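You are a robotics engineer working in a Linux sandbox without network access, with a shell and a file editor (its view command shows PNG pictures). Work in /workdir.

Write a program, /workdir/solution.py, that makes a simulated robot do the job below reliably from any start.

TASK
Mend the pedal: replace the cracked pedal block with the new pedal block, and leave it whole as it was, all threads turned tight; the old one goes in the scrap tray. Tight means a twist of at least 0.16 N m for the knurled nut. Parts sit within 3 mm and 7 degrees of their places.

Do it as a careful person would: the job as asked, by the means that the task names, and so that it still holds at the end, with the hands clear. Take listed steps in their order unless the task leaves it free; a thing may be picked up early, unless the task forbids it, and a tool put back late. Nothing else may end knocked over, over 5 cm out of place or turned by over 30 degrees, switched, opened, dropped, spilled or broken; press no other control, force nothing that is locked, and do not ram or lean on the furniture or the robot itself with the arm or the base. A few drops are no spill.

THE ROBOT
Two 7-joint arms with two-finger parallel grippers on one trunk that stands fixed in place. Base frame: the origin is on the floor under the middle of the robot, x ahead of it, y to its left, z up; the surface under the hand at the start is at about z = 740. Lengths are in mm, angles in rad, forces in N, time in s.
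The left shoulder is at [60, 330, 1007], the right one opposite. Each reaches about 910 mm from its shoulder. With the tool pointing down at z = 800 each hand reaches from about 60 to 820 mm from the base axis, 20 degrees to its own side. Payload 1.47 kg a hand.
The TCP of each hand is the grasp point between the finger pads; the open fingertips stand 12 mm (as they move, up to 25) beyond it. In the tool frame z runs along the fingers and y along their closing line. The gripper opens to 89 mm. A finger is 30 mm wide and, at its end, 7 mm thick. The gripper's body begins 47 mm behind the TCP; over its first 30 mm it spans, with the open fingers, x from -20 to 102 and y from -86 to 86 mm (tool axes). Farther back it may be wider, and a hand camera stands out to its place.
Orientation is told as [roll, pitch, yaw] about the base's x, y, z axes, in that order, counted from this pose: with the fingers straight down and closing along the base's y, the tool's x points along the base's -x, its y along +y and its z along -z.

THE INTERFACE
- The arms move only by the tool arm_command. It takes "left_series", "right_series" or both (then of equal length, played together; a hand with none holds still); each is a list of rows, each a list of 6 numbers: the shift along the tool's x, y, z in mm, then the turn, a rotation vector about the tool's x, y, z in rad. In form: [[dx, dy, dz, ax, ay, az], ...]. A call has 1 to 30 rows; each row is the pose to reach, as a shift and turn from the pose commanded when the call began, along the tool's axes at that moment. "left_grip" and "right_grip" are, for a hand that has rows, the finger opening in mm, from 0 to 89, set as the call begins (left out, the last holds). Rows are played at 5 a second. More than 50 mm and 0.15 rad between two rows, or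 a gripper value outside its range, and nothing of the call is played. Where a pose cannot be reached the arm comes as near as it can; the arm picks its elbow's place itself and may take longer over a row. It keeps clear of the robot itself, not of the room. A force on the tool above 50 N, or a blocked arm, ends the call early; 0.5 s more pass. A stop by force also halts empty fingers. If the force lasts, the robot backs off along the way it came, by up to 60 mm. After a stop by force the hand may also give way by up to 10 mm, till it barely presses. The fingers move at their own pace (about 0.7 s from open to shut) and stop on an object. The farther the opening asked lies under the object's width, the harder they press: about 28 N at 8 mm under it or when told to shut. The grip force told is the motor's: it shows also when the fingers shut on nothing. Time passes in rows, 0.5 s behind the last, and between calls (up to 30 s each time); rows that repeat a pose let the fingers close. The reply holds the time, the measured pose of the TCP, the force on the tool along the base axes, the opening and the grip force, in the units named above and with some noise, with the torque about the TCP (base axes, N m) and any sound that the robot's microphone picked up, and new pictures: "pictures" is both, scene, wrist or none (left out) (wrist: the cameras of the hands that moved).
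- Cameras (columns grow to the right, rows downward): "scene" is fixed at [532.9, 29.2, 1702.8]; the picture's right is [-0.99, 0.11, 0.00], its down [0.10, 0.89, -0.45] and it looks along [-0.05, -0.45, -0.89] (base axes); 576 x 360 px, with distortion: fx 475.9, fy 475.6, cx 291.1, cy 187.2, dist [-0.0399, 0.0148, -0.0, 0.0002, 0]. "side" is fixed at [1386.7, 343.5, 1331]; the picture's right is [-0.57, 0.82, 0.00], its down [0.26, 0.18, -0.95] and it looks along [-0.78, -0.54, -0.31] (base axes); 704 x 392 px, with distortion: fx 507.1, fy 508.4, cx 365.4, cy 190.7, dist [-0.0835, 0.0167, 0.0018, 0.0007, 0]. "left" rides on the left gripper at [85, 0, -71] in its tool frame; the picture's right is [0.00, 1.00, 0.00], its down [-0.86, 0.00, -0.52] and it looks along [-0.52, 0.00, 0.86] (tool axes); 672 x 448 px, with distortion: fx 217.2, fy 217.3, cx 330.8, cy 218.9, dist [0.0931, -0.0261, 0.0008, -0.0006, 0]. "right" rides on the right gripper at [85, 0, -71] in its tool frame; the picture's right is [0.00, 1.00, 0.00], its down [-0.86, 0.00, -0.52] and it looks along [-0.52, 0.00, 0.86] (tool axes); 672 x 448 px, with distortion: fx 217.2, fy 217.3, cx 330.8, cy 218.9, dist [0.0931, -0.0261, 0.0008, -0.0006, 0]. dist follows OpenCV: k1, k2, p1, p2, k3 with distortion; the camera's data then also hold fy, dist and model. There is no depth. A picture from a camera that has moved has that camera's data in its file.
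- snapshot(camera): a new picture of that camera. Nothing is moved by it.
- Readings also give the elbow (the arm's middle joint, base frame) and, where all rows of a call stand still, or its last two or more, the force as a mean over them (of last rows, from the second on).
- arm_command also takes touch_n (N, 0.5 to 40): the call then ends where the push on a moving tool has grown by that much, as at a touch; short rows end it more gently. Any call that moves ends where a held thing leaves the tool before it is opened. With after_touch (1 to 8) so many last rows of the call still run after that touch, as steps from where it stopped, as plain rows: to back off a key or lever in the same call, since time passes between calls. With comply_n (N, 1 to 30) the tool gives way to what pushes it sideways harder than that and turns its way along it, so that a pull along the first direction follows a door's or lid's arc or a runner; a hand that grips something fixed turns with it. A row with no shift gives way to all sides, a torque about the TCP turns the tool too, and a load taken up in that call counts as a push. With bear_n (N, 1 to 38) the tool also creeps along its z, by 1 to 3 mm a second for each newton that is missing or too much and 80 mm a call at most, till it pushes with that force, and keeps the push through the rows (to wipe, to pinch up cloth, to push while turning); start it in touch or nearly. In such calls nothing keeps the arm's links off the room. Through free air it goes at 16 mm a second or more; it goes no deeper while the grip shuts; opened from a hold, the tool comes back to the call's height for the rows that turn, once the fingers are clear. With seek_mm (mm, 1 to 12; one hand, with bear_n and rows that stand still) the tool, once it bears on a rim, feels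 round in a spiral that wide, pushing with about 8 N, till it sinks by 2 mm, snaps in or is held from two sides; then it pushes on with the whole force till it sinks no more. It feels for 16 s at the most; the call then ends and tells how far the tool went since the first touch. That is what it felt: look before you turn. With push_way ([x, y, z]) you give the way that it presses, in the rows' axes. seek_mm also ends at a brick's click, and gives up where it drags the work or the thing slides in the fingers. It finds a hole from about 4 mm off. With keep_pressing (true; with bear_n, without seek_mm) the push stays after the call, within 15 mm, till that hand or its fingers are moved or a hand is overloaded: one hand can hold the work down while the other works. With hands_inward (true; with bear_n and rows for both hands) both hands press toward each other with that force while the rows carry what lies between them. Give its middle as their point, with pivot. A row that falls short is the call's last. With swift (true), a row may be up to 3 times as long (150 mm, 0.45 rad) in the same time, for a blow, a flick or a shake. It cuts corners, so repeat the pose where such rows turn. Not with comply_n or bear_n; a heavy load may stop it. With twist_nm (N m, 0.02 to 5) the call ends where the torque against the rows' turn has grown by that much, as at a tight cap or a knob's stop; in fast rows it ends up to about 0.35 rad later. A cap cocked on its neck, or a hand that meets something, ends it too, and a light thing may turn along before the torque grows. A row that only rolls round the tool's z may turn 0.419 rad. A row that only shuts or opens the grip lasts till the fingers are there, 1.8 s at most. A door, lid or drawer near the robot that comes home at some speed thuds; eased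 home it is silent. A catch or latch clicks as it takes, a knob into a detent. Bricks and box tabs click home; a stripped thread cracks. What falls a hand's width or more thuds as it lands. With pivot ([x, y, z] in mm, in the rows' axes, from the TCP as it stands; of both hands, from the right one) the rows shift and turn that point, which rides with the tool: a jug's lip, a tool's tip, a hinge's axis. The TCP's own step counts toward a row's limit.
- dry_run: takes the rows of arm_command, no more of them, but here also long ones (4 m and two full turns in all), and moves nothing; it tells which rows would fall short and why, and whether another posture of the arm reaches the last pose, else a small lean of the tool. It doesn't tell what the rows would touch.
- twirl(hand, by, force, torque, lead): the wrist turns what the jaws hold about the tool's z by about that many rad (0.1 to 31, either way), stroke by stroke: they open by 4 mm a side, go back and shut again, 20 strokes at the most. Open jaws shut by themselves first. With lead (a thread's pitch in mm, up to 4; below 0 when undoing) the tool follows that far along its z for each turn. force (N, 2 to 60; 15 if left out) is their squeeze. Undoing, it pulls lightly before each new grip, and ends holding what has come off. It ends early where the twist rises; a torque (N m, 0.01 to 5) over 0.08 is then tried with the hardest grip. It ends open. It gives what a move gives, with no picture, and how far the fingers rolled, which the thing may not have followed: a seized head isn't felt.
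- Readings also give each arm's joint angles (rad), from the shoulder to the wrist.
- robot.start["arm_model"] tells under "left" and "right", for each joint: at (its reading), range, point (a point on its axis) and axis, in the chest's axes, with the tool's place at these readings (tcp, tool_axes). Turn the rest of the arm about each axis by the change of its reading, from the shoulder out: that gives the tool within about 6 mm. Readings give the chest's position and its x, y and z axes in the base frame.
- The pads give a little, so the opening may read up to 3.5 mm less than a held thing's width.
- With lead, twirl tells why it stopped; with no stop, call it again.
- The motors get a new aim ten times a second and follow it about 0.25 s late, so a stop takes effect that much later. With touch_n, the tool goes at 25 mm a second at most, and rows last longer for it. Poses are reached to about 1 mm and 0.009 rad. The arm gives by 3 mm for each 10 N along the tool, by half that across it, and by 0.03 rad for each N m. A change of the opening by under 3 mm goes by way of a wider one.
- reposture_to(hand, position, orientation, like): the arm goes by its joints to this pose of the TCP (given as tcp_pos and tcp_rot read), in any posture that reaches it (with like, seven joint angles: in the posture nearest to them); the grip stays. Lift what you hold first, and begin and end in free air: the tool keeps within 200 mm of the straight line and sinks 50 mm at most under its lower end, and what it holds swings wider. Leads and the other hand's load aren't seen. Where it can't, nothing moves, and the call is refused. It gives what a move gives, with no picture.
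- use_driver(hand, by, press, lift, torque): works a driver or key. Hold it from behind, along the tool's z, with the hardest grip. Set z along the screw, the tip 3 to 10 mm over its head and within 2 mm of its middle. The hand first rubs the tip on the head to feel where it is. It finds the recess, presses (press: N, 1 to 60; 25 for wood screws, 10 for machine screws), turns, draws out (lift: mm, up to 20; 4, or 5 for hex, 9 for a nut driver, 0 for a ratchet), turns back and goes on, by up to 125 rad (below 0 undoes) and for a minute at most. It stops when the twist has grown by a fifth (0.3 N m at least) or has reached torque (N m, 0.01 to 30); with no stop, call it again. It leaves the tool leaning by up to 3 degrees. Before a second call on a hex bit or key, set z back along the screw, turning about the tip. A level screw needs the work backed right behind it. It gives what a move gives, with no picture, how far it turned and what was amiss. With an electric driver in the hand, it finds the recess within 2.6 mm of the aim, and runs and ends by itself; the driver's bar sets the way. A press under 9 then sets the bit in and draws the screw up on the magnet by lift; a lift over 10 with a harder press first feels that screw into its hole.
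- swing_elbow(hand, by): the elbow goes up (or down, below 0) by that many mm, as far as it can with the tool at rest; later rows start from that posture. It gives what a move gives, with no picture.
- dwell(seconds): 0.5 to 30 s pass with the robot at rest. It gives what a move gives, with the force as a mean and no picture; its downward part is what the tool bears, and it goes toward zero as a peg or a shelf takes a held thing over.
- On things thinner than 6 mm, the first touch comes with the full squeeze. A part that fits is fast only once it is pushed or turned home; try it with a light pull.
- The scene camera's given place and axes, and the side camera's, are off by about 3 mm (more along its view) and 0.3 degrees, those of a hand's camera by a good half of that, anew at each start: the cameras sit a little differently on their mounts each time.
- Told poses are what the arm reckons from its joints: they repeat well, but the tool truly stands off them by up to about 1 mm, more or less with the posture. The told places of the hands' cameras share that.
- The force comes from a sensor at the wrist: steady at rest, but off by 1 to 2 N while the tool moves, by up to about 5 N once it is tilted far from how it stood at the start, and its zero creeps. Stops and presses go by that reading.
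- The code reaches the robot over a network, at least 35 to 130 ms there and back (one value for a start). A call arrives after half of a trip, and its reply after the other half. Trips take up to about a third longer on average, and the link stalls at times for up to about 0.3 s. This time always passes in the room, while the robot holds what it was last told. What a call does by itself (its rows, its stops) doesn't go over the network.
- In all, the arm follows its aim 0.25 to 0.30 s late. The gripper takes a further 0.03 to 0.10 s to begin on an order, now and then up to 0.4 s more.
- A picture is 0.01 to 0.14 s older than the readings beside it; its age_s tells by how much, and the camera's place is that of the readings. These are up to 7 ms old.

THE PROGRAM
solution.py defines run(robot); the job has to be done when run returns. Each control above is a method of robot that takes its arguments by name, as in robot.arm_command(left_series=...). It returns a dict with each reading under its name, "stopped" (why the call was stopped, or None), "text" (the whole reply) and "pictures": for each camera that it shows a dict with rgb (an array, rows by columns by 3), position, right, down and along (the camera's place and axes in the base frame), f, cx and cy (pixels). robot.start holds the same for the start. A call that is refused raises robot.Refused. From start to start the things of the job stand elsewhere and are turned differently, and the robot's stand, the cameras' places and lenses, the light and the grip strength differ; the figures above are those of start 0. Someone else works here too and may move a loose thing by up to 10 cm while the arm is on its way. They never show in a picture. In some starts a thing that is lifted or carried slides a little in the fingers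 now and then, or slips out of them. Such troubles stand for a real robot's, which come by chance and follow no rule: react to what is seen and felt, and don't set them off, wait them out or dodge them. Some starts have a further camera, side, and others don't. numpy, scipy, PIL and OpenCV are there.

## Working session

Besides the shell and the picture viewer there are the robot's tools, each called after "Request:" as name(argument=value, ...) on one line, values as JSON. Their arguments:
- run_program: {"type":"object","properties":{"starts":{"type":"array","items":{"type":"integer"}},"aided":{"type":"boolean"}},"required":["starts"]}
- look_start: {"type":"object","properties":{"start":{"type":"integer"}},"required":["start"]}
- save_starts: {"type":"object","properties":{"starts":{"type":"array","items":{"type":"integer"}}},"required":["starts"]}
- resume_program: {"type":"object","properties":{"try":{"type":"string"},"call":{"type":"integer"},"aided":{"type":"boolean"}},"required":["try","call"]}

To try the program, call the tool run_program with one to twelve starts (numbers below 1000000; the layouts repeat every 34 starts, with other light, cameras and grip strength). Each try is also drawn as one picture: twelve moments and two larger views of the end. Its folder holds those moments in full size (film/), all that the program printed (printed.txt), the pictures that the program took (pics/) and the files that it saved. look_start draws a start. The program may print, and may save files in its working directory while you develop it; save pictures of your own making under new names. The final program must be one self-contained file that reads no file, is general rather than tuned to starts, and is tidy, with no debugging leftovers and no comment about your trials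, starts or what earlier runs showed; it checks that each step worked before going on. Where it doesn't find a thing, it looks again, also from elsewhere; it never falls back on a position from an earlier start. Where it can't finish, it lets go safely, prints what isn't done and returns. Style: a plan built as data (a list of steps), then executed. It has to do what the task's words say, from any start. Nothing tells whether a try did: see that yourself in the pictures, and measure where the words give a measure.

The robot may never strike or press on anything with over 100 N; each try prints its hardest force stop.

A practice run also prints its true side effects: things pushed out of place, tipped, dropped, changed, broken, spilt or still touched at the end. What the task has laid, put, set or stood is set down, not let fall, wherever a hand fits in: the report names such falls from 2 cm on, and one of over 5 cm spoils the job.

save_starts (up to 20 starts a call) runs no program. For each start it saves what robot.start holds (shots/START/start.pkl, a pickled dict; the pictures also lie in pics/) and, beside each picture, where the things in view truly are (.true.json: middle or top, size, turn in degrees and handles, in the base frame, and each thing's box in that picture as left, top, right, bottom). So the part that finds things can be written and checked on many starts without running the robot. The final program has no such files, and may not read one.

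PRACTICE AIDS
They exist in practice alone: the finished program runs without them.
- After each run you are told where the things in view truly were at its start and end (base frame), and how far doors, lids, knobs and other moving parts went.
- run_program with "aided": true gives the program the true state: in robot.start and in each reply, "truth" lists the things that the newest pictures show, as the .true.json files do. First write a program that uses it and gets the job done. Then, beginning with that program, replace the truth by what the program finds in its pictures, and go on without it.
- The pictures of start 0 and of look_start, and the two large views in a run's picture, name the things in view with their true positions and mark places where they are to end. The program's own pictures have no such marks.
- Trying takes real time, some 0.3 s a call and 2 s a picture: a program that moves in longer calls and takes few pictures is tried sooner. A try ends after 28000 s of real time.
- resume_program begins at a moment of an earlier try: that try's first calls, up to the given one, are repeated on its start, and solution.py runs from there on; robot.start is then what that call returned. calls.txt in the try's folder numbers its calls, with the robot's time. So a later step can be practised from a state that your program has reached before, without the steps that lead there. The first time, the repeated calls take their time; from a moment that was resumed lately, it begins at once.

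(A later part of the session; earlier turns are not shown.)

```bash
cd /workdir && wc -l src/*.py && grep -n "^def \|^class \|^    def " src/p*.py
```

```text
   80 src/dbg.py
   67 src/p0_head.py
  365 src/p1_vision.py
  193 src/p2_arm.py
  255 src/p3_parts.py
  959 src/p4_job.py
 1919 total
src/p0_head.py:33:def wrap(angle, period=2 * np.pi):
src/p0_head.py:37:def heading(angle):
src/p0_head.py:41:def turned(axis, angle):
src/p0_head.py:45:def turn_between(first, second):
src/p0_head.py:50:def pose_distance(position, rotation, other_position, other_rotation):
src/p0_head.py:55:def at_height(point, z):
src/p0_head.py:59:def apart(a, b):
src/p0_head.py:63:def prism_gap(points, centre, turn, half, top):
src/p1_vision.py:8:class View:
src/p1_vision.py:11:    def __init__(self, picture, on_hand=False, mount_error=np.zeros(6)):
src/p1_vision.py:23:    def wood_colour(layers):
src/p1_vision.py:30:    def correct(self, mount_error):
src/p1_vision.py:34:    def project(self, points):
src/p1_vision.py:48:    def behind(self, point, z):
src/p1_vision.py:52:    def sample(self, points):
src/p1_vision.py:61:def grid(centre, half, step, axes=np.eye(3)):
src/p1_vision.py:68:def ring_mean(layer, inner, outer, step):
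src/p1_vision.py:76:def shifted(layer, offset, step):
src/p1_vision.py:82:def peaks(score, spacing, count, floor):
src/p1_vision.py:87:def find_bore(view, centre, radius, search, axes=np.eye(3)):
src/p1_vision.py:100:def pedal_candidates(views, centre, half, step):
src/p1_vision.py:123:def fit_pedal(sightings, centre, angle, top):
src/p1_vision.py:128:    def misfit(x):
src/p1_vision.py:140:def holes(view, centre, half, radius, floor=0.25):
src/p1_vision.py:151:def circle(centre, radius, count=24):
src/p1_vision.py:155:def unlike(a, b):
src/p1_vision.py:160:def is_brass(colour):
src/p1_vision.py:165:def is_pale(colour):
src/p1_vision.py:169:def is_wood(colour):
src/p1_vision.py:174:def blueness(colour):
src/p1_vision.py:178:def hole_pairs(view, centre, half, radius):
src/p1_vision.py:183:def see_pedal(view, centre, half):
src/p1_vision.py:193:def outline_fit(view, centre, half_sizes, angles):
src/p1_vision.py:206:def best_angle(angles, scores, period):
src/p1_vision.py:214:def see_blocks(view, centre, half):
src/p1_vision.py:233:def see_nuts(view, centre, half):
src/p1_vision.py:244:def see_plates(view, centre, half):
src/p1_vision.py:255:def best_rectangle(evidence, half_sizes, step):
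src/p1_vision.py:272:def climb(score, x):
src/p1_vision.py:287:class TraySighting:
src/p1_vision.py:293:    def __init__(self, view, centre):
src/p1_vision.py:304:    def inside(self, middle, turn):
src/p1_vision.py:310:    def blue_inside(self, middle, turn):
src/p1_vision.py:314:def fit_tray(sightings, *poses):
src/p1_vision.py:316:    def cover(x):
src/p1_vision.py:324:class TableMap:
src/p1_vision.py:329:    def __init__(self, views, centre):
src/p1_vision.py:342:    def fit_leaflet(self, wood, paper):
src/p1_vision.py:353:    def bare(self, points):
src/p1_vision.py:358:    def rule_out(self, point):
src/p1_vision.py:361:    def leaflet_gap(self, points):
src/p2_arm.py:14:class Setback(Exception):
src/p2_arm.py:18:def pointing_down(yaw, lean=0.0):
src/p2_arm.py:23:def yaw_of(rotation):
src/p2_arm.py:27:def is_leaned(rotation):
src/p2_arm.py:31:def finger_tip(opening):
src/p2_arm.py:37:def hand_points(opening):
src/p2_arm.py:53:class Arm:
src/p2_arm.py:56:    def __init__(self, robot, side):
src/p2_arm.py:65:    def position(self):
src/p2_arm.py:69:    def rotation(self):
src/p2_arm.py:73:    def width(self):
src/p2_arm.py:77:    def twist(self):
src/p2_arm.py:82:    def stopped(self):
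src/p2_arm.py:85:    def look(self):
src/p2_arm.py:88:    def bearing(self, point):
src/p2_arm.py:91:    def nearest(self, point, least, most):
src/p2_arm.py:96:    def easy_yaw(self, point):
src/p2_arm.py:100:    def span(self, position, rotation):
src/p2_arm.py:106:    def slack(self, position, rotation):
src/p2_arm.py:111:    def within_reach(self, position, rotation):
src/p2_arm.py:121:    def take_aim(self, share):
src/p2_arm.py:130:    def command(self, rows, grip=None, **options):
src/p2_arm.py:144:    def is_at(self, position, rotation, within=4.0):
src/p2_arm.py:147:    def grip(self, opening):
src/p2_arm.py:150:    def move(self, position, rotation, step=40.0, swing=None, hold=0, grip=None, **options):
src/p2_arm.py:167:    def row_to(self, position, rotation):
src/p2_arm.py:170:    def roll(self, angle, step=0.41, lead=0.0, before=(), **options):
src/p2_arm.py:178:    def sweep(self, position, rotation, grip=None):
src/p2_arm.py:191:    def twirl(self, angle, torque):
src/p3_parts.py:6:class Kind:
src/p3_parts.py:23:def cylinder(radius, bottom, top):
src/p3_parts.py:27:def cuboid(half_length, half_width, top):
src/p3_parts.py:62:class Part:
src/p3_parts.py:79:    def put(self, place, foot, axes):
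src/p3_parts.py:82:    def hold(self, foot, axes, width, release=None):
src/p3_parts.py:88:    def setting_axes(self):
src/p3_parts.py:92:    def holds(self):
src/p3_parts.py:96:    def alike_poses(self):
src/p3_parts.py:101:    def top(self):
src/p3_parts.py:105:    def middle(self):
src/p3_parts.py:109:    def points(self):
src/p3_parts.py:113:    def turn(self):
src/p3_parts.py:117:def release_for(part, rotation, rests):
src/p3_parts.py:141:def ramp(value, zero, span):
src/p3_parts.py:145:def brassy(light, red, yellow):
src/p3_parts.py:151:def steely(light, red, yellow):
src/p3_parts.py:155:def creamy(light, red, yellow):
src/p3_parts.py:160:def tray_region(red, yellow):
src/p3_parts.py:170:def dingy(light, red, yellow):
src/p3_parts.py:181:class Silhouettes:
src/p3_parts.py:184:    def __init__(self, views, part, known):
src/p3_parts.py:193:    def spots(self, centre, possible):
src/p3_parts.py:205:    def match(self, foot, axes):
src/p3_parts.py:225:    def bore_contrast(view, foot, axes):
src/p3_parts.py:234:    def fit(self, spot, floor_under, lies=None):
src/p4_job.py:5:class Job:
src/p4_job.py:8:    def __init__(self, robot):
src/p4_job.py:22:    def load(self):
src/p4_job.py:25:    def level(self, point, height):
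src/p4_job.py:29:    def seat(self, name):
src/p4_job.py:35:    def floors(self):
src/p4_job.py:40:    def pedal_boxes(self, on_top):
src/p4_job.py:50:    def things(self, but=None):
src/p4_job.py:56:    def obstacles(self, but=None):
src/p4_job.py:66:    def is_over_blocks(self, point):
src/p4_job.py:69:    def floor_under(self, point):
src/p4_job.py:75:    def room(self, points):
src/p4_job.py:80:    def clearance(self, points, but=None, floor=0.0):
src/p4_job.py:87:    def look(self):
src/p4_job.py:93:    def note_tray(self, view):
src/p4_job.py:103:    def has_footing(self, point):
src/p4_job.py:108:    def note_parts(self, view):
src/p4_job.py:135:    def go(self, position, rotation, **options):
src/p4_job.py:140:    def travel_height(self):
src/p4_job.py:147:    def rise(self):
src/p4_job.py:152:    def travel(self, point, rotation, grip=None, height=0.0):
src/p4_job.py:176:    def lower(self, position, rotation, guarded=25.0):
src/p4_job.py:182:    def feel_down(self, position, rotation, step=1.5, force=3.0):
src/p4_job.py:188:    def handiest(self, point, yaw, turns, toward=0.0):
src/p4_job.py:193:    def lookouts(self, middle, spread):
src/p4_job.py:201:    def new_guess(self):
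src/p4_job.py:206:    def hover_to_see(self, point, height=220.0):
src/p4_job.py:213:    def has_hold(self, width):
src/p4_job.py:216:    def check_load(self):
src/p4_job.py:226:    def shut_on(self, part, width, leeway=0.0):
src/p4_job.py:234:    def take_hold(self, part):
src/p4_job.py:251:    def pose_for(self, part, place, yaw):
src/p4_job.py:257:    def yaw_to_fit(self, part):
src/p4_job.py:261:    def let_go(self, part, place, spare=13):
src/p4_job.py:269:    def grip_pose(self, part, yaw, lean=0.0, depth=None):
src/p4_job.py:274:    def best_grip(self, part):
src/p4_job.py:293:    def search(self, part):
src/p4_job.py:302:    def pick_up(self, part):
src/p4_job.py:333:    def free_spot(self, part):
src/p4_job.py:369:    def set_down(self, part, spot, yaw, place):
src/p4_job.py:377:    def set_aside(self, part):
src/p4_job.py:385:    def put_by(self, part):
src/p4_job.py:399:    def fetch(self, part):
src/p4_job.py:409:    def look_round(self, point, lowest):
src/p4_job.py:423:    def silhouettes(self, views, part):
src/p4_job.py:428:    def could_hold(self, points, last):
src/p4_job.py:436:    def fit_on_pedal(self, part):
src/p4_job.py:447:    def find_fallen(self, part):
src/p4_job.py:465:    def find_below(self, part):
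src/p4_job.py:481:    def confirm_fallen(self, part, guess):
src/p4_job.py:493:    def grips_on(self, part):
src/p4_job.py:523:    def best_way_to_take(self, part, rests):
src/p4_job.py:537:    def take_fallen(self, part, rests):
src/p4_job.py:557:    def bring_over_seat(self, part, yaw):
src/p4_job.py:563:    def lower_round(self, part, position, rotation, guarded):
src/p4_job.py:571:    def touch_cap(self):
src/p4_job.py:584:    def use(self, arm):
src/p4_job.py:592:    def find_pedal(self):
src/p4_job.py:612:    def look_from_above(self, arm, point, height=300):
src/p4_job.py:618:    def measure_pedal(self):
src/p4_job.py:641:    def find_cracked_block(self):
src/p4_job.py:656:    def survey_table(self):
src/p4_job.py:674:    def over_nut(self, nut, tips):
src/p4_job.py:678:    def reach_round_nut(self, nut, offset):
src/p4_job.py:685:    def stroke(self, nut, sense, grip, rewind=True, **options):
src/p4_job.py:701:    def comes_away(self, lift):
src/p4_job.py:706:    def unscrew(self, nut):
src/p4_job.py:720:    def take_off_nut(self, name):
src/p4_job.py:726:    def start_thread(self, nut):
src/p4_job.py:741:    def put_on_nut(self, name):
src/p4_job.py:762:    def tighten(self, name):
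src/p4_job.py:777:    def lift_off(self, part):
src/p4_job.py:786:    def draw_off(self, part, position, rotation):
src/p4_job.py:796:    def take_off_plate(self, name):
src/p4_job.py:802:    def take_off_block(self, name):
src/p4_job.py:806:    def scrap(self, name):
src/p4_job.py:819:    def bring_over_tray(self, part):
src/p4_job.py:841:    def slide_on(self, part):
src/p4_job.py:868:    def put_on(self, name):
src/p4_job.py:880:    def check_pedal(self):
src/p4_job.py:888:    def withdraw(self):
src/p4_job.py:893:    def leave_safely(self):
src/p4_job.py:906:class Step:
src/p4_job.py:937:def attempt(job, step):
src/p4_job.py:948:def run(robot):
```

```bash
cd /workdir && python - <<'E'
from PIL import Image
import glob
fs=['060','063','067','073','081','088','103','110','116']
ims=[Image.open(f'runs/040_start279/pics/{f}_left.png').convert('RGB') for f in fs]
W,H=ims[0].size
m=Image.new('RGB',(W*3,H*3))
for i,im in enumerate(ims): m.paste(im,((i%3)*W,(i//3)*H))
m.save('/tmp/m279.png')
E
cat src/p4_job.py | sed -n 1,600p
```

```text
# ---------------------------------------------------------------- the job

class Job:
    """What is known of the bench, and the skills that the plan's steps are made of."""

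    def __init__(self, robot):
        self.robot = robot
        self.arms = [Arm(robot, side) for side in ("left", "right")]
        self.centre = self.angle = self.table = self.tray = None
        self.views, self.tray_sightings, self.failed_grips, self.guesses = [], [], [], 0
        self.parts = {part.name: part for part in (
            Part("first nut", NUT, brassy, 0.85), Part("second nut", NUT, brassy, 0.85),
            Part("end plate", PLATE, steely, 0.95), Part("cracked block", BLOCK, dingy, 0.55),
            Part("new block", BLOCK, creamy, 0.85))}

    # ---- what stands where

    @property
    def load(self):
        return next((part for part in self.parts.values() if part.place == "hand"), None)

    def level(self, point, height):
        """The point at a height over the table."""
        return at_height(point, self.centre[2] + height)

    def seat(self, name):
        """Where a part's underside belongs on the pedal."""
        side, height = {"first nut": (1, NUT_SEAT), "second nut": (-1, NUT_SEAT), "end plate": (0, PLATE_SEAT),
                        "cracked block": (-1, BLOCK_SEAT), "new block": (-1, BLOCK_SEAT)}[name]
        return self.level(self.centre + side * ROD_OFFSET * heading(self.angle), height)

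    def floors(self):
        """The pedal's base and the tray's bottom as boxes: middle, turn, half sizes and the height of the top."""
        base = [(self.centre, self.angle, (63, 44), self.centre[2] + 12)]
        return base + ([(*self.tray, TRAY_HALF, self.centre[2] + TRAY_FLOOR)] if self.tray else [])

    def pedal_boxes(self, on_top):
        """Boxes round the pedal and its clamp or, for work on its top, only round what rises above the blocks."""
        covered = self.parts["end plate"].place == "pedal"
        boxes = [(self.centre, (30, 34), 52), (self.centre, (50, 15), NUT_TOP if covered else STUD_TOP)]
        if on_top:
            boxes = [(self.centre, (9, 9), CAP_TOP)] * covered
            boxes += [(self.seat(nut.name), *(((11, 11), NUT_TOP) if nut.place == "pedal" else ((4, 4), STUD_TOP)))
                      for nut in self.parts.values() if nut.kind is NUT]
        return [(middle, self.angle, half, self.centre[2] + top) for middle, half, top in boxes]

    def things(self, but=None):
        """Boxes round the pedal and the parts that stand about."""
        standing = [(part.foot, part.turn, part.kind.half, part.top[2]) for part in self.parts.values()
                    if part.place in ("table", "tray") and part is not but]
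        return self.pedal_boxes(but and self.is_over_blocks(but.middle)) + standing

    def obstacles(self, but=None):
        boxes = self.floors() + self.things(but)
        if self.tray:
            middle, turn = self.tray
            for across, (reach, run) in enumerate((TRAY_HALF, TRAY_HALF[::-1])):
                normal = turn + across * np.pi / 2
                boxes += [(middle + side * (reach - 1.5) * heading(normal), normal, (3.5, run + 2),
                           self.centre[2] + TRAY_RIM) for side in (-1, 1)]
        return boxes

    def is_over_blocks(self, point):
        return point[2] > self.centre[2] + PLATE_SEAT

    def floor_under(self, point):
        if self.is_over_blocks(point):
            return self.centre[2] + PLATE_SEAT
        tops = [box[3] for box in self.floors() if prism_gap(at_height(point, 0)[None], *box)[0] < 0]
        return max(tops, default=self.centre[2])

    def room(self, points):
        """The radius of free table round the places under these points."""
        gaps = [prism_gap(points, centre, turn, half, np.inf) for centre, turn, half, _ in self.obstacles()]
        return np.minimum.reduce([self.table.bare(points), *gaps])

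    def clearance(self, points, but=None, floor=0.0):
        """How far points that lie over the table, or over a higher floor, keep from all that rises above it."""
        if points[:, 2].min() < max(self.centre[2], floor) + 1:
            return -np.inf
        gaps = [prism_gap(points, *box).min() for box in self.obstacles(but) if box[3] > floor]
        return min([*gaps, self.table.leaflet_gap(points).min()])

    def look(self):
        """Takes a picture and notes the places of the loose things that it shows; returns those parts."""
        view = self.arm.look()
        self.note_tray(view)
        return view, self.note_parts(view)

    def note_tray(self, view):
        """Fits the tray to this sighting and the best earlier ones, unless it has been moved since."""
        sighting = TraySighting(view, self.centre)
        if sighting.share > 0.4:
            fresh = fit_tray([sighting], sighting.pose)
            if self.tray is None or sighting.blue_inside(*self.tray) < 0.88 * sighting.blue_inside(*fresh):
                self.tray, self.tray_sightings = fresh, []
            self.tray_sightings = sorted(self.tray_sightings, key=lambda old: -old.share)[:4] + [sighting]
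            self.tray = fit_tray(self.tray_sightings, self.tray, fresh)

    def has_footing(self, point):
        """Whether a part could stand on the table there; the pedal and the leaflet's drawings look much like parts."""
        foot = self.level(point, 0)[None]
        return min(self.table.leaflet_gap(foot)[0], prism_gap(foot, *self.floors()[0])[0]) > 3

    def note_parts(self, view):
        seen = []
        for kind in (NUT, PLATE, BLOCK):
            parts = [part for part in self.parts.values() if part.kind is kind and part.place in ("table", "unseen")
                     and part.name != "cracked block"]
            if not parts:
                continue
            height = kind.holes[0][2]
            found = [find for find in kind.see(view, self.level(view.origin, height), 300) if self.has_footing(find[0])]
            pairs = sorted((apart(point, part.foot) + 150 * (part.place == "unseen") * max(1.5 - score, 0), k, n)
                           for k, (point, _, score) in enumerate(found) for n, part in enumerate(parts))
            taken = set()
            for _, k, n in pairs:
                part, (point, turn, score) = parts[n], found[k]
                distance = apart(point, part.foot)
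                expected = part.place == "table" and distance < 5
                if k in taken or part in seen or score < kind.sure * (0.55 if expected else 1):
                    continue
                if part.place == "unseen" or distance < 130:
                    turn = part.turn + wrap(turn - part.turn, 2 * np.pi / kind.turns) * (kind is not NUT)
                    part.put("table", self.level(point, 0), turned(UP, turn))
                    taken.add(k)
                    seen.append(part)
        return seen

    # ---- moving about

    def go(self, position, rotation, **options):
        if not self.arm.move(position, rotation, **options):
            self.check_load()
            raise Setback(f"the arm was stopped: {self.arm.stopped}")

    def travel_height(self):
        load, hang = self.load, FINGER_TIP
        if load:
            postures = self.arm.rotation, FINGERS_DOWN, load.setting_axes
            hang = max(hang, *(-(load.points @ axes[2]).min() for axes in postures))
        return self.centre[2] + NUT_TOP + 18 + hang

    def rise(self):
        arm, height = self.arm, self.travel_height()
        if arm.position[2] < height - 8:
            self.go(at_height(arm.aim, height), arm.aim_rotation, step=20)

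    def travel(self, point, rotation, grip=None, height=0.0):
        """Rises, and goes to hover over a point; on the way the fingers point down."""
        arm = self.arm
        self.rise()
        goal = at_height(point, max(self.travel_height(), self.centre[2] + height))
        swept = hand_points(arm.width)
        while goal[2] < self.centre[2] + 260 and min(
                self.table.leaflet_gap(at_height(place, goal[2]) + swept @ pointing_down(yaw).T).min()
                for place in (goal, arm.position) for yaw in np.arange(8) * np.pi / 4) < 10:
            goal[2] += 20
        if goal[2] > arm.position[2] + 15 and apart(goal, arm.position) > 5:
            self.go(at_height(arm.aim, goal[2]), arm.aim_rotation)
        if is_leaned(arm.rotation):
            self.go(arm.aim, pointing_down(yaw_of(arm.rotation)))
        if not arm.sweep(goal, pointing_down(yaw_of(rotation)) if is_leaned(rotation) else rotation, grip):
            self.check_load()
            raise Setback(f"the arm was stopped: {arm.stopped}")
        if is_leaned(rotation):
            self.go(goal, rotation)
        self.check_load()
        if not arm.is_at(*arm.within_reach(goal, rotation), 15):
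            self.table.rule_out(point)
            raise Setback("the hand doesn't get to its place")

    def lower(self, position, rotation, guarded=25.0):
        """Goes down to a pose, the last stretch feeling its way."""
        self.go(at_height(position, min(self.arm.aim[2], position[2] + guarded)), rotation, step=11)
        if guarded:
            self.go(position, rotation, step=5, touch_n=6)

    def feel_down(self, position, rotation, step=1.5, force=3.0):
        """Goes on down toward a pose; tells whether something was met."""
        met = not self.arm.move(position, rotation, step=step, touch_n=force)
        self.check_load()
        return met

    def handiest(self, point, yaw, turns, toward=0.0):
        """Of the yaws that are alike to a part, the one that brings the wrist nearest to an angle."""
        return min(yaw + np.arange(turns) * 2 * np.pi / turns,
                   key=lambda choice: abs(wrap(choice - self.arm.easy_yaw(point)) - toward))

    def lookouts(self, middle, spread):
        """A place and three more round it to look from, all in reach and before the leaflet."""
        bearing, places = self.arm.bearing(middle), []
        for point in (middle, *(middle + spread * heading(bearing + turn) for turn in (1.7, -1.7, np.pi))):
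            point = self.level(self.arm.nearest(point, 280, 660), 0)
            places.append(point - max(30 - self.table.leaflet_gap(point[None])[0], 0) * self.table.to_leaflet)
        return places

    def new_guess(self):
        """A place to begin a search from: the pedal's at first, then ever other ones round it."""
        self.guesses += 1
        return self.centre + 100 * (self.guesses > 1) * heading(2.4 * self.guesses)

    def hover_to_see(self, point, height=220.0):
        yaw = self.arm.easy_yaw(point)
        self.travel(point + 40 * heading(yaw), pointing_down(yaw), height=height)
        return self.look()

    # ---- holding things

    def has_hold(self, width):
        return -3.0 < self.arm.width - width < 2.0

    def check_load(self):
        part, arm = self.load, self.arm
        if part and not self.has_hold(part.width):
            seat = self.seat(part.name)
            if apart(arm.position, seat) < 6 and part.release is None:
                part.put("pedal", seat, turned(UP, self.angle))
            else:
                part.put("lost", self.level(arm.position, 0), STANDING)
            raise Setback(f"the {part.name} has left the fingers")

    def shut_on(self, part, width, leeway=0.0):
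        """Shuts the fingers; they must stop at the width, or within a share of it."""
        self.arm.grip(0)
        if not self.has_hold(width) and abs(self.arm.width - width) > leeway * width:
            self.arm.grip(max(width, self.arm.width) + 14)
            part.put("lost", self.level(part.middle, 0), STANDING)
            raise Setback(f"the fingers missed the {part.name}")

    def take_hold(self, part):
        """Grips a standing part and notes how it sits between the fingers, which have centred it."""
        arm = self.arm
        self.shut_on(part, part.kind.width)
        if part.place == "table":
            view, kind = arm.look(), part.kind
            found = [find_bore(view, part.foot + part.axes @ hole, kind.hole_radius, 5) for hole in kind.holes]
            if min(contrast for _, contrast in found) > 0.25:
                holes_seen = np.array([point for point, _ in found])
                part.foot = at_height(holes_seen.mean(0), part.foot[2])
                if len(found) == 2:
                    part.axes = turned(UP, np.arctan2(*(holes_seen[1] - holes_seen[0])[1::-1]))
        if part.kind is BLOCK:
            yaw = yaw_of(arm.rotation)
            part.axes = turned(UP, yaw + np.round((part.turn - yaw) / (np.pi / 2)) * np.pi / 2)
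        part.hold((part.foot - arm.position) @ arm.rotation * [1, 0, 1], arm.rotation.T @ part.axes, part.kind.width)

    def pose_for(self, part, place, yaw):
        """The tool's pose, at a yaw, that has the held part resting on a place."""
        rotation = turned(UP, yaw - yaw_of(part.setting_axes)) @ part.setting_axes
        lowest = min((part.points @ rotation[2]).min(), (hand_points(part.width + 14) @ rotation[2]).min() - 2)
        return place - at_height(rotation @ part.middle, lowest), rotation

    def yaw_to_fit(self, part):
        """The tool's yaw that has the held part in line with the pedal."""
        return self.handiest(self.seat(part.name), self.angle + yaw_of(part.axes.T) * (part.kind is PLATE), 2)

    def let_go(self, part, place, spare=13):
        arm = self.arm
        part.put(place, arm.position + arm.rotation @ part.foot, arm.rotation @ part.axes)
        if place == "table":
            part.put("table" if part.release is None else "lost", self.level(part.foot, 0), turned(UP, part.turn))
        arm.grip(part.width + spare)
        self.go(arm.aim + (part.kind.depth + 8) * UP, arm.aim_rotation, step=10)

    def grip_pose(self, part, yaw, lean=0.0, depth=None):
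        rotation = pointing_down(yaw, lean)
        depth = (depth or part.kind.depth) - 10 * abs(np.sin(lean))
        return part.top - depth * UP - FINGER_TIP * rotation[:, 2], rotation

    def best_grip(self, part):
        """The grip in reach that best keeps clear of the other things; leaned or shallow only where needed."""
        kind, choices = part.kind, []
        hand = hand_points(kind.width + 14)
        depths = (kind.depth, 20, 12) if kind is BLOCK else (kind.depth,)
        for yaw in part.turn + np.pi / 2 * (kind is PLATE) + np.arange(kind.turns) * 2 * np.pi / kind.turns:
            twist = wrap(yaw - self.arm.easy_yaw(part.foot))
            for lean, depth in product((0, -0.15, 0.15, -0.3, 0.3, -0.45, 0.45), depths):
                position, rotation = self.grip_pose(part, yaw, lean, depth)
                if abs(twist) < 2.5 and self.arm.slack(position, rotation) > 6:
                    gap = self.clearance(position + hand @ rotation.T, part)
                    awkward = 45 + 60 * abs(lean) + kind.depth - depth if lean or depth < kind.depth else 0
                    if gap > 3:
                        choices.append((400 / min(gap, 40) + 5 * twist ** 2 + awkward, yaw, lean, depth))
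< truncated lines 288-336 >
...and it up.
        A nut, which rolls when it falls, keeps back from the table's open edge.
        """
        arm, choices = self.arm, []
        spots = grid(self.centre, 240, 12).reshape(-1, 3)
        spots = spots[np.linalg.norm(spots - self.centre, axis=1) < 240 - part.kind.half[0]]
        room = self.room(spots)
        reach = np.array([arm.slack(at_height(spot, self.travel_height()), pointing_down(0)) for spot in spots])
        toward_edge = np.maximum((self.centre - spots) @ self.table.to_leaflet - 15, 0)
        costs = (0.15 * np.linalg.norm(spots - self.centre, axis=1) + 2 * np.maximum(part.kind.half[0] + 40 - room, 0)
                 + np.maximum(20 - reach, 0) + 0.8 * toward_edge * (part.kind is NUT))
        hand, grip_height = hand_points(part.width + 14), part.kind.height - part.kind.depth + FINGER_TIP
        will_stand = (part.setting_axes @ part.axes)[2, 2] > 0.3
        for k in sorted(np.flatnonzero(room > part.kind.half[1] + 14), key=costs.take):
            for twist in np.arange(-1.5, 1.6, 0.5) if will_stand else (-1.5, 1.5):
                yaw = arm.easy_yaw(spots[k]) + twist
                position, rotation = self.pose_for(part, spots[k], yaw)
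                margin = self.room(position + part.points @ rotation.T).min()
                if margin > 10 and arm.slack(position, rotation) > 6:
                    setting = position + hand @ rotation.T
                    taking = spots[k] + grip_height * UP + hand @ pointing_down(yaw).T
                    gap = min(self.clearance(setting), self.clearance(taking))
                    over_unknown = np.sum((self.table.bare(setting) == 0) & (setting[:, 2] < spots[k][2] + 50))
                    if gap > 8:
                        choices.append((costs[k] + 600 / min(gap, 40) + 300 / min(margin, 30) + 3 * twist ** 2
                                        + 1.5 * over_unknown, k, yaw))
            if len(choices) > 120:
                break
        if not choices:
            raise Setback(f"there is no room for the {part.name}")
        _, k, yaw = min(choices)
        return spots[k], yaw

    def set_down(self, part, spot, yaw, place):
        position, rotation = self.pose_for(part, spot, yaw)
        self.lower(position + (part.kind.depth + 6) * UP, rotation, 0)
        if not self.feel_down(position - 14 * UP, rotation, 2.5):
            self.table.rule_out(spot)
            raise Setback(f"nothing is felt under the {part.name}")
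        self.let_go(part, place)

    def set_aside(self, part):
        spot, yaw = self.free_spot(part)
        self.travel(*self.pose_for(part, spot, yaw))
        self.look()
        if self.room(spot[None])[0] < part.kind.half[1] + 8:
            raise Setback(f"the place for the {part.name} is no longer free")
        self.set_down(part, spot, yaw, "table")

    def put_by(self, part):
        """Ends with the part standing on the table, wherever and however it is now."""
        for _ in range(5):
            if part.place == "hand":
                self.set_aside(part)
            if part.place == "unseen":
                self.search(part)
            if part.place == "lost":
                self.find_fallen(part)
            if part.place == "table":
                return
            self.take_fallen(part, part.kind.rests)
        raise Setback(f"the {part.name} doesn't stay standing")

    def fetch(self, part):
        """Ends with the part straight in the hand, after taking a new grip at a free place if need be."""
        for _ in range(3):
            self.put_by(part)
            if self.pick_up(part):
                return
        raise Setback(f"the {part.name} can't be gripped straight")

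    # ---- parts that have fallen

    def look_round(self, point, lowest):
        """Views of a point from three sides, from as little above a height as the things round it allow."""
        views, hand, point = [], hand_points(60), self.arm.nearest(point, 230, 715)
        for twist in (-1.9, 0.0, 1.9):
            rotation = pointing_down(self.arm.easy_yaw(point) + twist)
            self.travel(point, rotation, 60, lowest)
            for height in np.arange(lowest, self.arm.position[2] - self.centre[2] - 15, 15):
                if self.clearance(self.level(point, height) + hand @ rotation.T) > 15:
                    self.lower(self.level(point, height), rotation)
                    break
            views.append(self.arm.look())
            self.note_tray(views[-1])
        return views

    def silhouettes(self, views, part):
        known = [self.level(middle, 0) + cuboid(*half, top - self.centre[2]) @ turned(UP, turn).T
                 for middle, turn, half, top in self.things(part)]
        return Silhouettes(views, part, known)

    def could_hold(self, points, last):
        """Whether a fallen part could lie there, in reach: where the table was bare, at the pedal or in the tray."""
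        near = [prism_gap(points, *box) < 45 for box in self.floors() + [(last, 0.0, (20, 20), last[2])]]
        reach = np.linalg.norm((points - self.arm.shoulder)[:, :2], axis=1)
        open_to_hand = (reach > 180) & (reach < 800) & (self.table.leaflet_gap(points) > 5)
        bare = [self.table.bare(points - back * self.table.to_leaflet) > 0 for back in (0, 16)]
        return np.any(bare + near, axis=0) & open_to_hand

    def fit_on_pedal(self, part):
        """The pose in which a part may lie on top of the pedal, where the plate can't turn over: score, foot, axes."""
        nuts = [nut for nut in self.parts.values() if nut.kind is NUT and nut.place == "pedal"]
        views = self.look_round(self.centre, NUT_TOP + 35 + part.kind.half[0])
        close = Silhouettes(views, part, [nut.points for nut in nuts])
        lies = [STANDING] if part.kind is PLATE else part.kind.lies
        fits = [close.fit(self.centre + along * heading(self.angle), lambda _: self.centre[2] + PLATE_SEAT, lies)
                for along in (-30, -15, 15, 30)]
        fits = [(score * all(apart(foot, nut.foot) > 15 for nut in nuts), foot, axes) for score, foot, axes in fits]
        return max(fits, key=lambda fit: fit[0])

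    def find_fallen(self, part):
        """Looks for a lost part on top of the pedal and round it. The bare seat looks much like one that is taken."""
        seat, seated = self.seat(part.name), False
        if part.kind is not BLOCK and apart(part.foot, self.centre) < 105:
            score, foot, axes = self.fit_on_pedal(part)
            if score > part.sure - 0.1 and apart(foot, self.centre) < 50:
                seated = np.linalg.norm(foot - seat) < 4 or (part.kind is NUT and apart(foot, seat) < 4)
                if not seated:
                    part.put("fallen", foot, axes)
                    return
        if self.find_below(part):
            return
        if seated:
            part.put("pedal", seat, turned(UP, self.angle))
            raise Setback(f"the {part.name} is back on the pedal")
        part.put("unseen", self.new_guess(), STANDING)
        raise Setback(f"the {part.name} is nowhere to be seen")

    def find_below(self, part):
        """Looks for a part that may lie in any way: first from high up, then closely at the likeliest places."""
        last, tried = self.level(part.foot, 0), []
        for lookout in self.lookouts(last, 180):
            far = self.silhouettes(self.look_round(lookout, 220), part)
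            spots = [last, *far.spots(lookout, lambda points: self.could_hold(points, last))]
            fits = [far.fit(spot, self.floor_under) for spot in spots]
            for score, foot, axes in sorted(fits, key=lambda fit: -fit[0]):
                guess = replace(part, foot=foot, axes=axes)
                untried = all(apart(guess.middle, place) > 25 for place in tried)
                if score > 0.75 * part.sure and untried and self.could_hold(guess.middle[None], last)[0]:
                    tried.append(guess.middle)
                    if self.confirm_fallen(part, guess):
                        return True
        return False

    def confirm_fallen(self, part, guess):
        """Looks closely and notes the part's pose, if it is there. Only a low view tells a nut's ends apart."""
        table = self.centre[2]
        views = self.look_round(guess.middle, guess.points[:, 2].max() - table + 48)
        score, foot, axes = self.silhouettes(views, part).fit(guess.middle, self.floor_under)
        if score > part.sure:
            part.put("fallen", foot, axes)
            certain = part.kind is not NUT or min(view.origin[2] for view in views) < table + 165
            if certain and axes[2, 2] > 0.99 and foot[2] < table + 3:
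                part.put("table", self.level(foot, 0), turned(UP, part.turn))
        return score > part.sure

    def grips_on(self, part):
        """The grips on a fallen part that keep clear of other things: cost, pose, opening, and the part as held."""
        floor = self.floor_under(part.middle)
        steepest = max(min(abs(part.axes[2] @ line) for _, line, _ in part.holds) + 0.1, 0.25)
        openings = ((16, 0.0), (9, 0.0), (16, -0.22), (16, 0.22))
        for pose, (own_point, own_line, width), side, (spare, skew) in product(
                part.alike_poses(), part.holds, (-1, 1), openings):
            point, line = pose.foot + pose.axes @ own_point, pose.axes @ own_line
            yaw = np.arctan2(line[1], line[0]) + side * np.pi / 2 + skew
            twist = wrap(yaw - self.arm.easy_yaw(point))
            if abs(line[2]) > steepest or abs(twist) > 2.85:
                continue
            squared = turned(heading(yaw), side * np.arcsin(line[2])) @ turned(UP, skew) @ pose.axes
            for lean, shift in product(np.arange(-12, 13) * 0.09, (0, -9, 9)):
                rotation = pointing_down(yaw, lean)
                tips = point + shift * rotation[:, 0]
                depth = min(8.0, (tips[2] - floor - 2 - 15 * abs(np.sin(lean))) / np.cos(lean))
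                depth = min(depth, 4.0) if own_point[2] > 0.95 * part.kind.height else depth
                position = tips + (depth - finger_tip(width)) * rotation[:, 2]
                if depth < 4 or self.arm.slack(position, rotation) < 6:
                    continue
                gap = self.clearance(position + hand_points(width + spare) @ rotation.T, part, floor)
                if gap > -0.8:
                    held = replace(part)
                    held.hold((point - squared @ own_point - position) @ rotation, rotation.T @ squared, width)
                    awkward = 3 * twist ** 2 + 20 * abs(lean) + 200 * max(abs(lean) - 0.55, 0) + 500 / spare
                    insecure = 100 / depth + width ** 2 / 40 + 5 * abs(shift) + 150 * abs(skew)
                    cost = 500 / min(gap + 1, 31) + awkward + insecure + 0.3 * np.linalg.norm(point - part.middle)
                    yield cost, (position, rotation), width + spare, held

    def best_way_to_take(self, part, rests):
        """The grip on a fallen part that lets it be set down at the best of these tilts; or None.

        Grips much like one that has just failed come last.
        """
        least, best = np.inf, None
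        for cost, pose, opening, held in sorted(self.grips_on(part), key=lambda grip: grip[0]):
            cost += 700 * sum(pose_distance(*pose, *failed) < 15 for failed in self.failed_grips)
            if cost < least:
                more, held.release = release_for(held, pose[1], rests)
                if cost + more < least:
                    least, best = cost + more, (pose, opening, held)
        return best

    def take_fallen(self, part, rests):
        way = self.best_way_to_take(part, rests)
        over = part.points[:, 2].max() - self.floor_under(part.middle) + 8
        part.place = "lost"
        if way is None:
            raise Setback(f"the hand has no way to the {part.name}")
        (position, rotation), opening, held = way
        self.failed_grips.append((position, rotation))
        self.travel(position, rotation, opening)
        met = self.feel_down(position + over * UP, rotation, 5.0, 7.0) or self.feel_down(position, rotation, 2.5, 5.0)
        if met and self.arm.position[2] > position[2] + 3:
            raise Setback(f"the fingers don't get down round the {part.name}")
        self.shut_on(part, held.width, 0.45)
        part.hold(held.foot, held.axes, self.arm.width, held.release)
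        self.go(position + 20 * UP, rotation, step=7)
        self.check_load()
        self.failed_grips.clear()

    # ---- at the pedal

    def bring_over_seat(self, part, yaw):
        """Holds the part so high over the rods that it clears them even if it has slid in the fingers."""
        pose = self.pose_for(part, self.level(self.seat(part.name), STUD_TOP + part.kind.depth), yaw)
        self.travel(*pose)
        self.lower(*pose, 0)

    def lower_round(self, part, position, rotation, guarded):
        """Lowers the open fingers round a part on the pedal. A loose one that is in their way must be looked for."""
        self.lower(position + guarded * UP, rotation, 0)
        if self.feel_down(position, rotation, 5.0, 6.0):
            if part.kind is PLATE or (part.kind is NUT and part.turned_in < 3):
                part.put("lost", self.level(part.foot, 0), STANDING)
            raise Setback(f"the fingers don't get down round the {part.name}")

    def touch_cap(self):
        """The height of the end plate's cap, as the fingertips feel it."""
        rotation = pointing_down(self.handiest(self.centre, self.angle, 2))
        cap = self.level(self.centre, CAP_TOP + FINGER_TIP)
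        self.travel(cap, rotation, 10)
        self.lower(cap + 14 * UP, rotation, 0)
        self.feel_down(cap + 5 * UP, rotation, 4.0) or self.feel_down(cap - 8 * UP, rotation, 1.0)
        felt = self.arm.position[2] - FINGER_TIP if self.arm.stopped else -np.inf
        self.rise()
        return felt

    # ---- steps: finding things

    def use(self, arm):
        """Works with this arm from here on, with the other one out of its way."""
        for other in self.arms:
            if other is not arm:
                other.move(at_height(other.shoulder + [220, 0, 0], TABLE + 420), other.rotation)
                arm.reading = other.reading
        self.arm = arm

    def find_pedal(self):
        views = [View(picture, name in ("left", "right")) for name, picture in self.robot.start["pictures"].items()]
        for lookout in ((450, 400), (450, -400), (550, 50), None):
            for centre, _, _ in pedal_candidates(views, np.array([450, 0, 0]), 750, 2.5):
                arm = min(self.arms, key=lambda choice: apart(choice.shoulder, centre))
                if 250 < apart(arm.shoulder, centre) < 760:
                    view = self.look_from_above(arm, centre)
                    bores = see_pedal(view, at_height(centre, TABLE + NUT_TOP), 110)
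                    if bores is not None:
```

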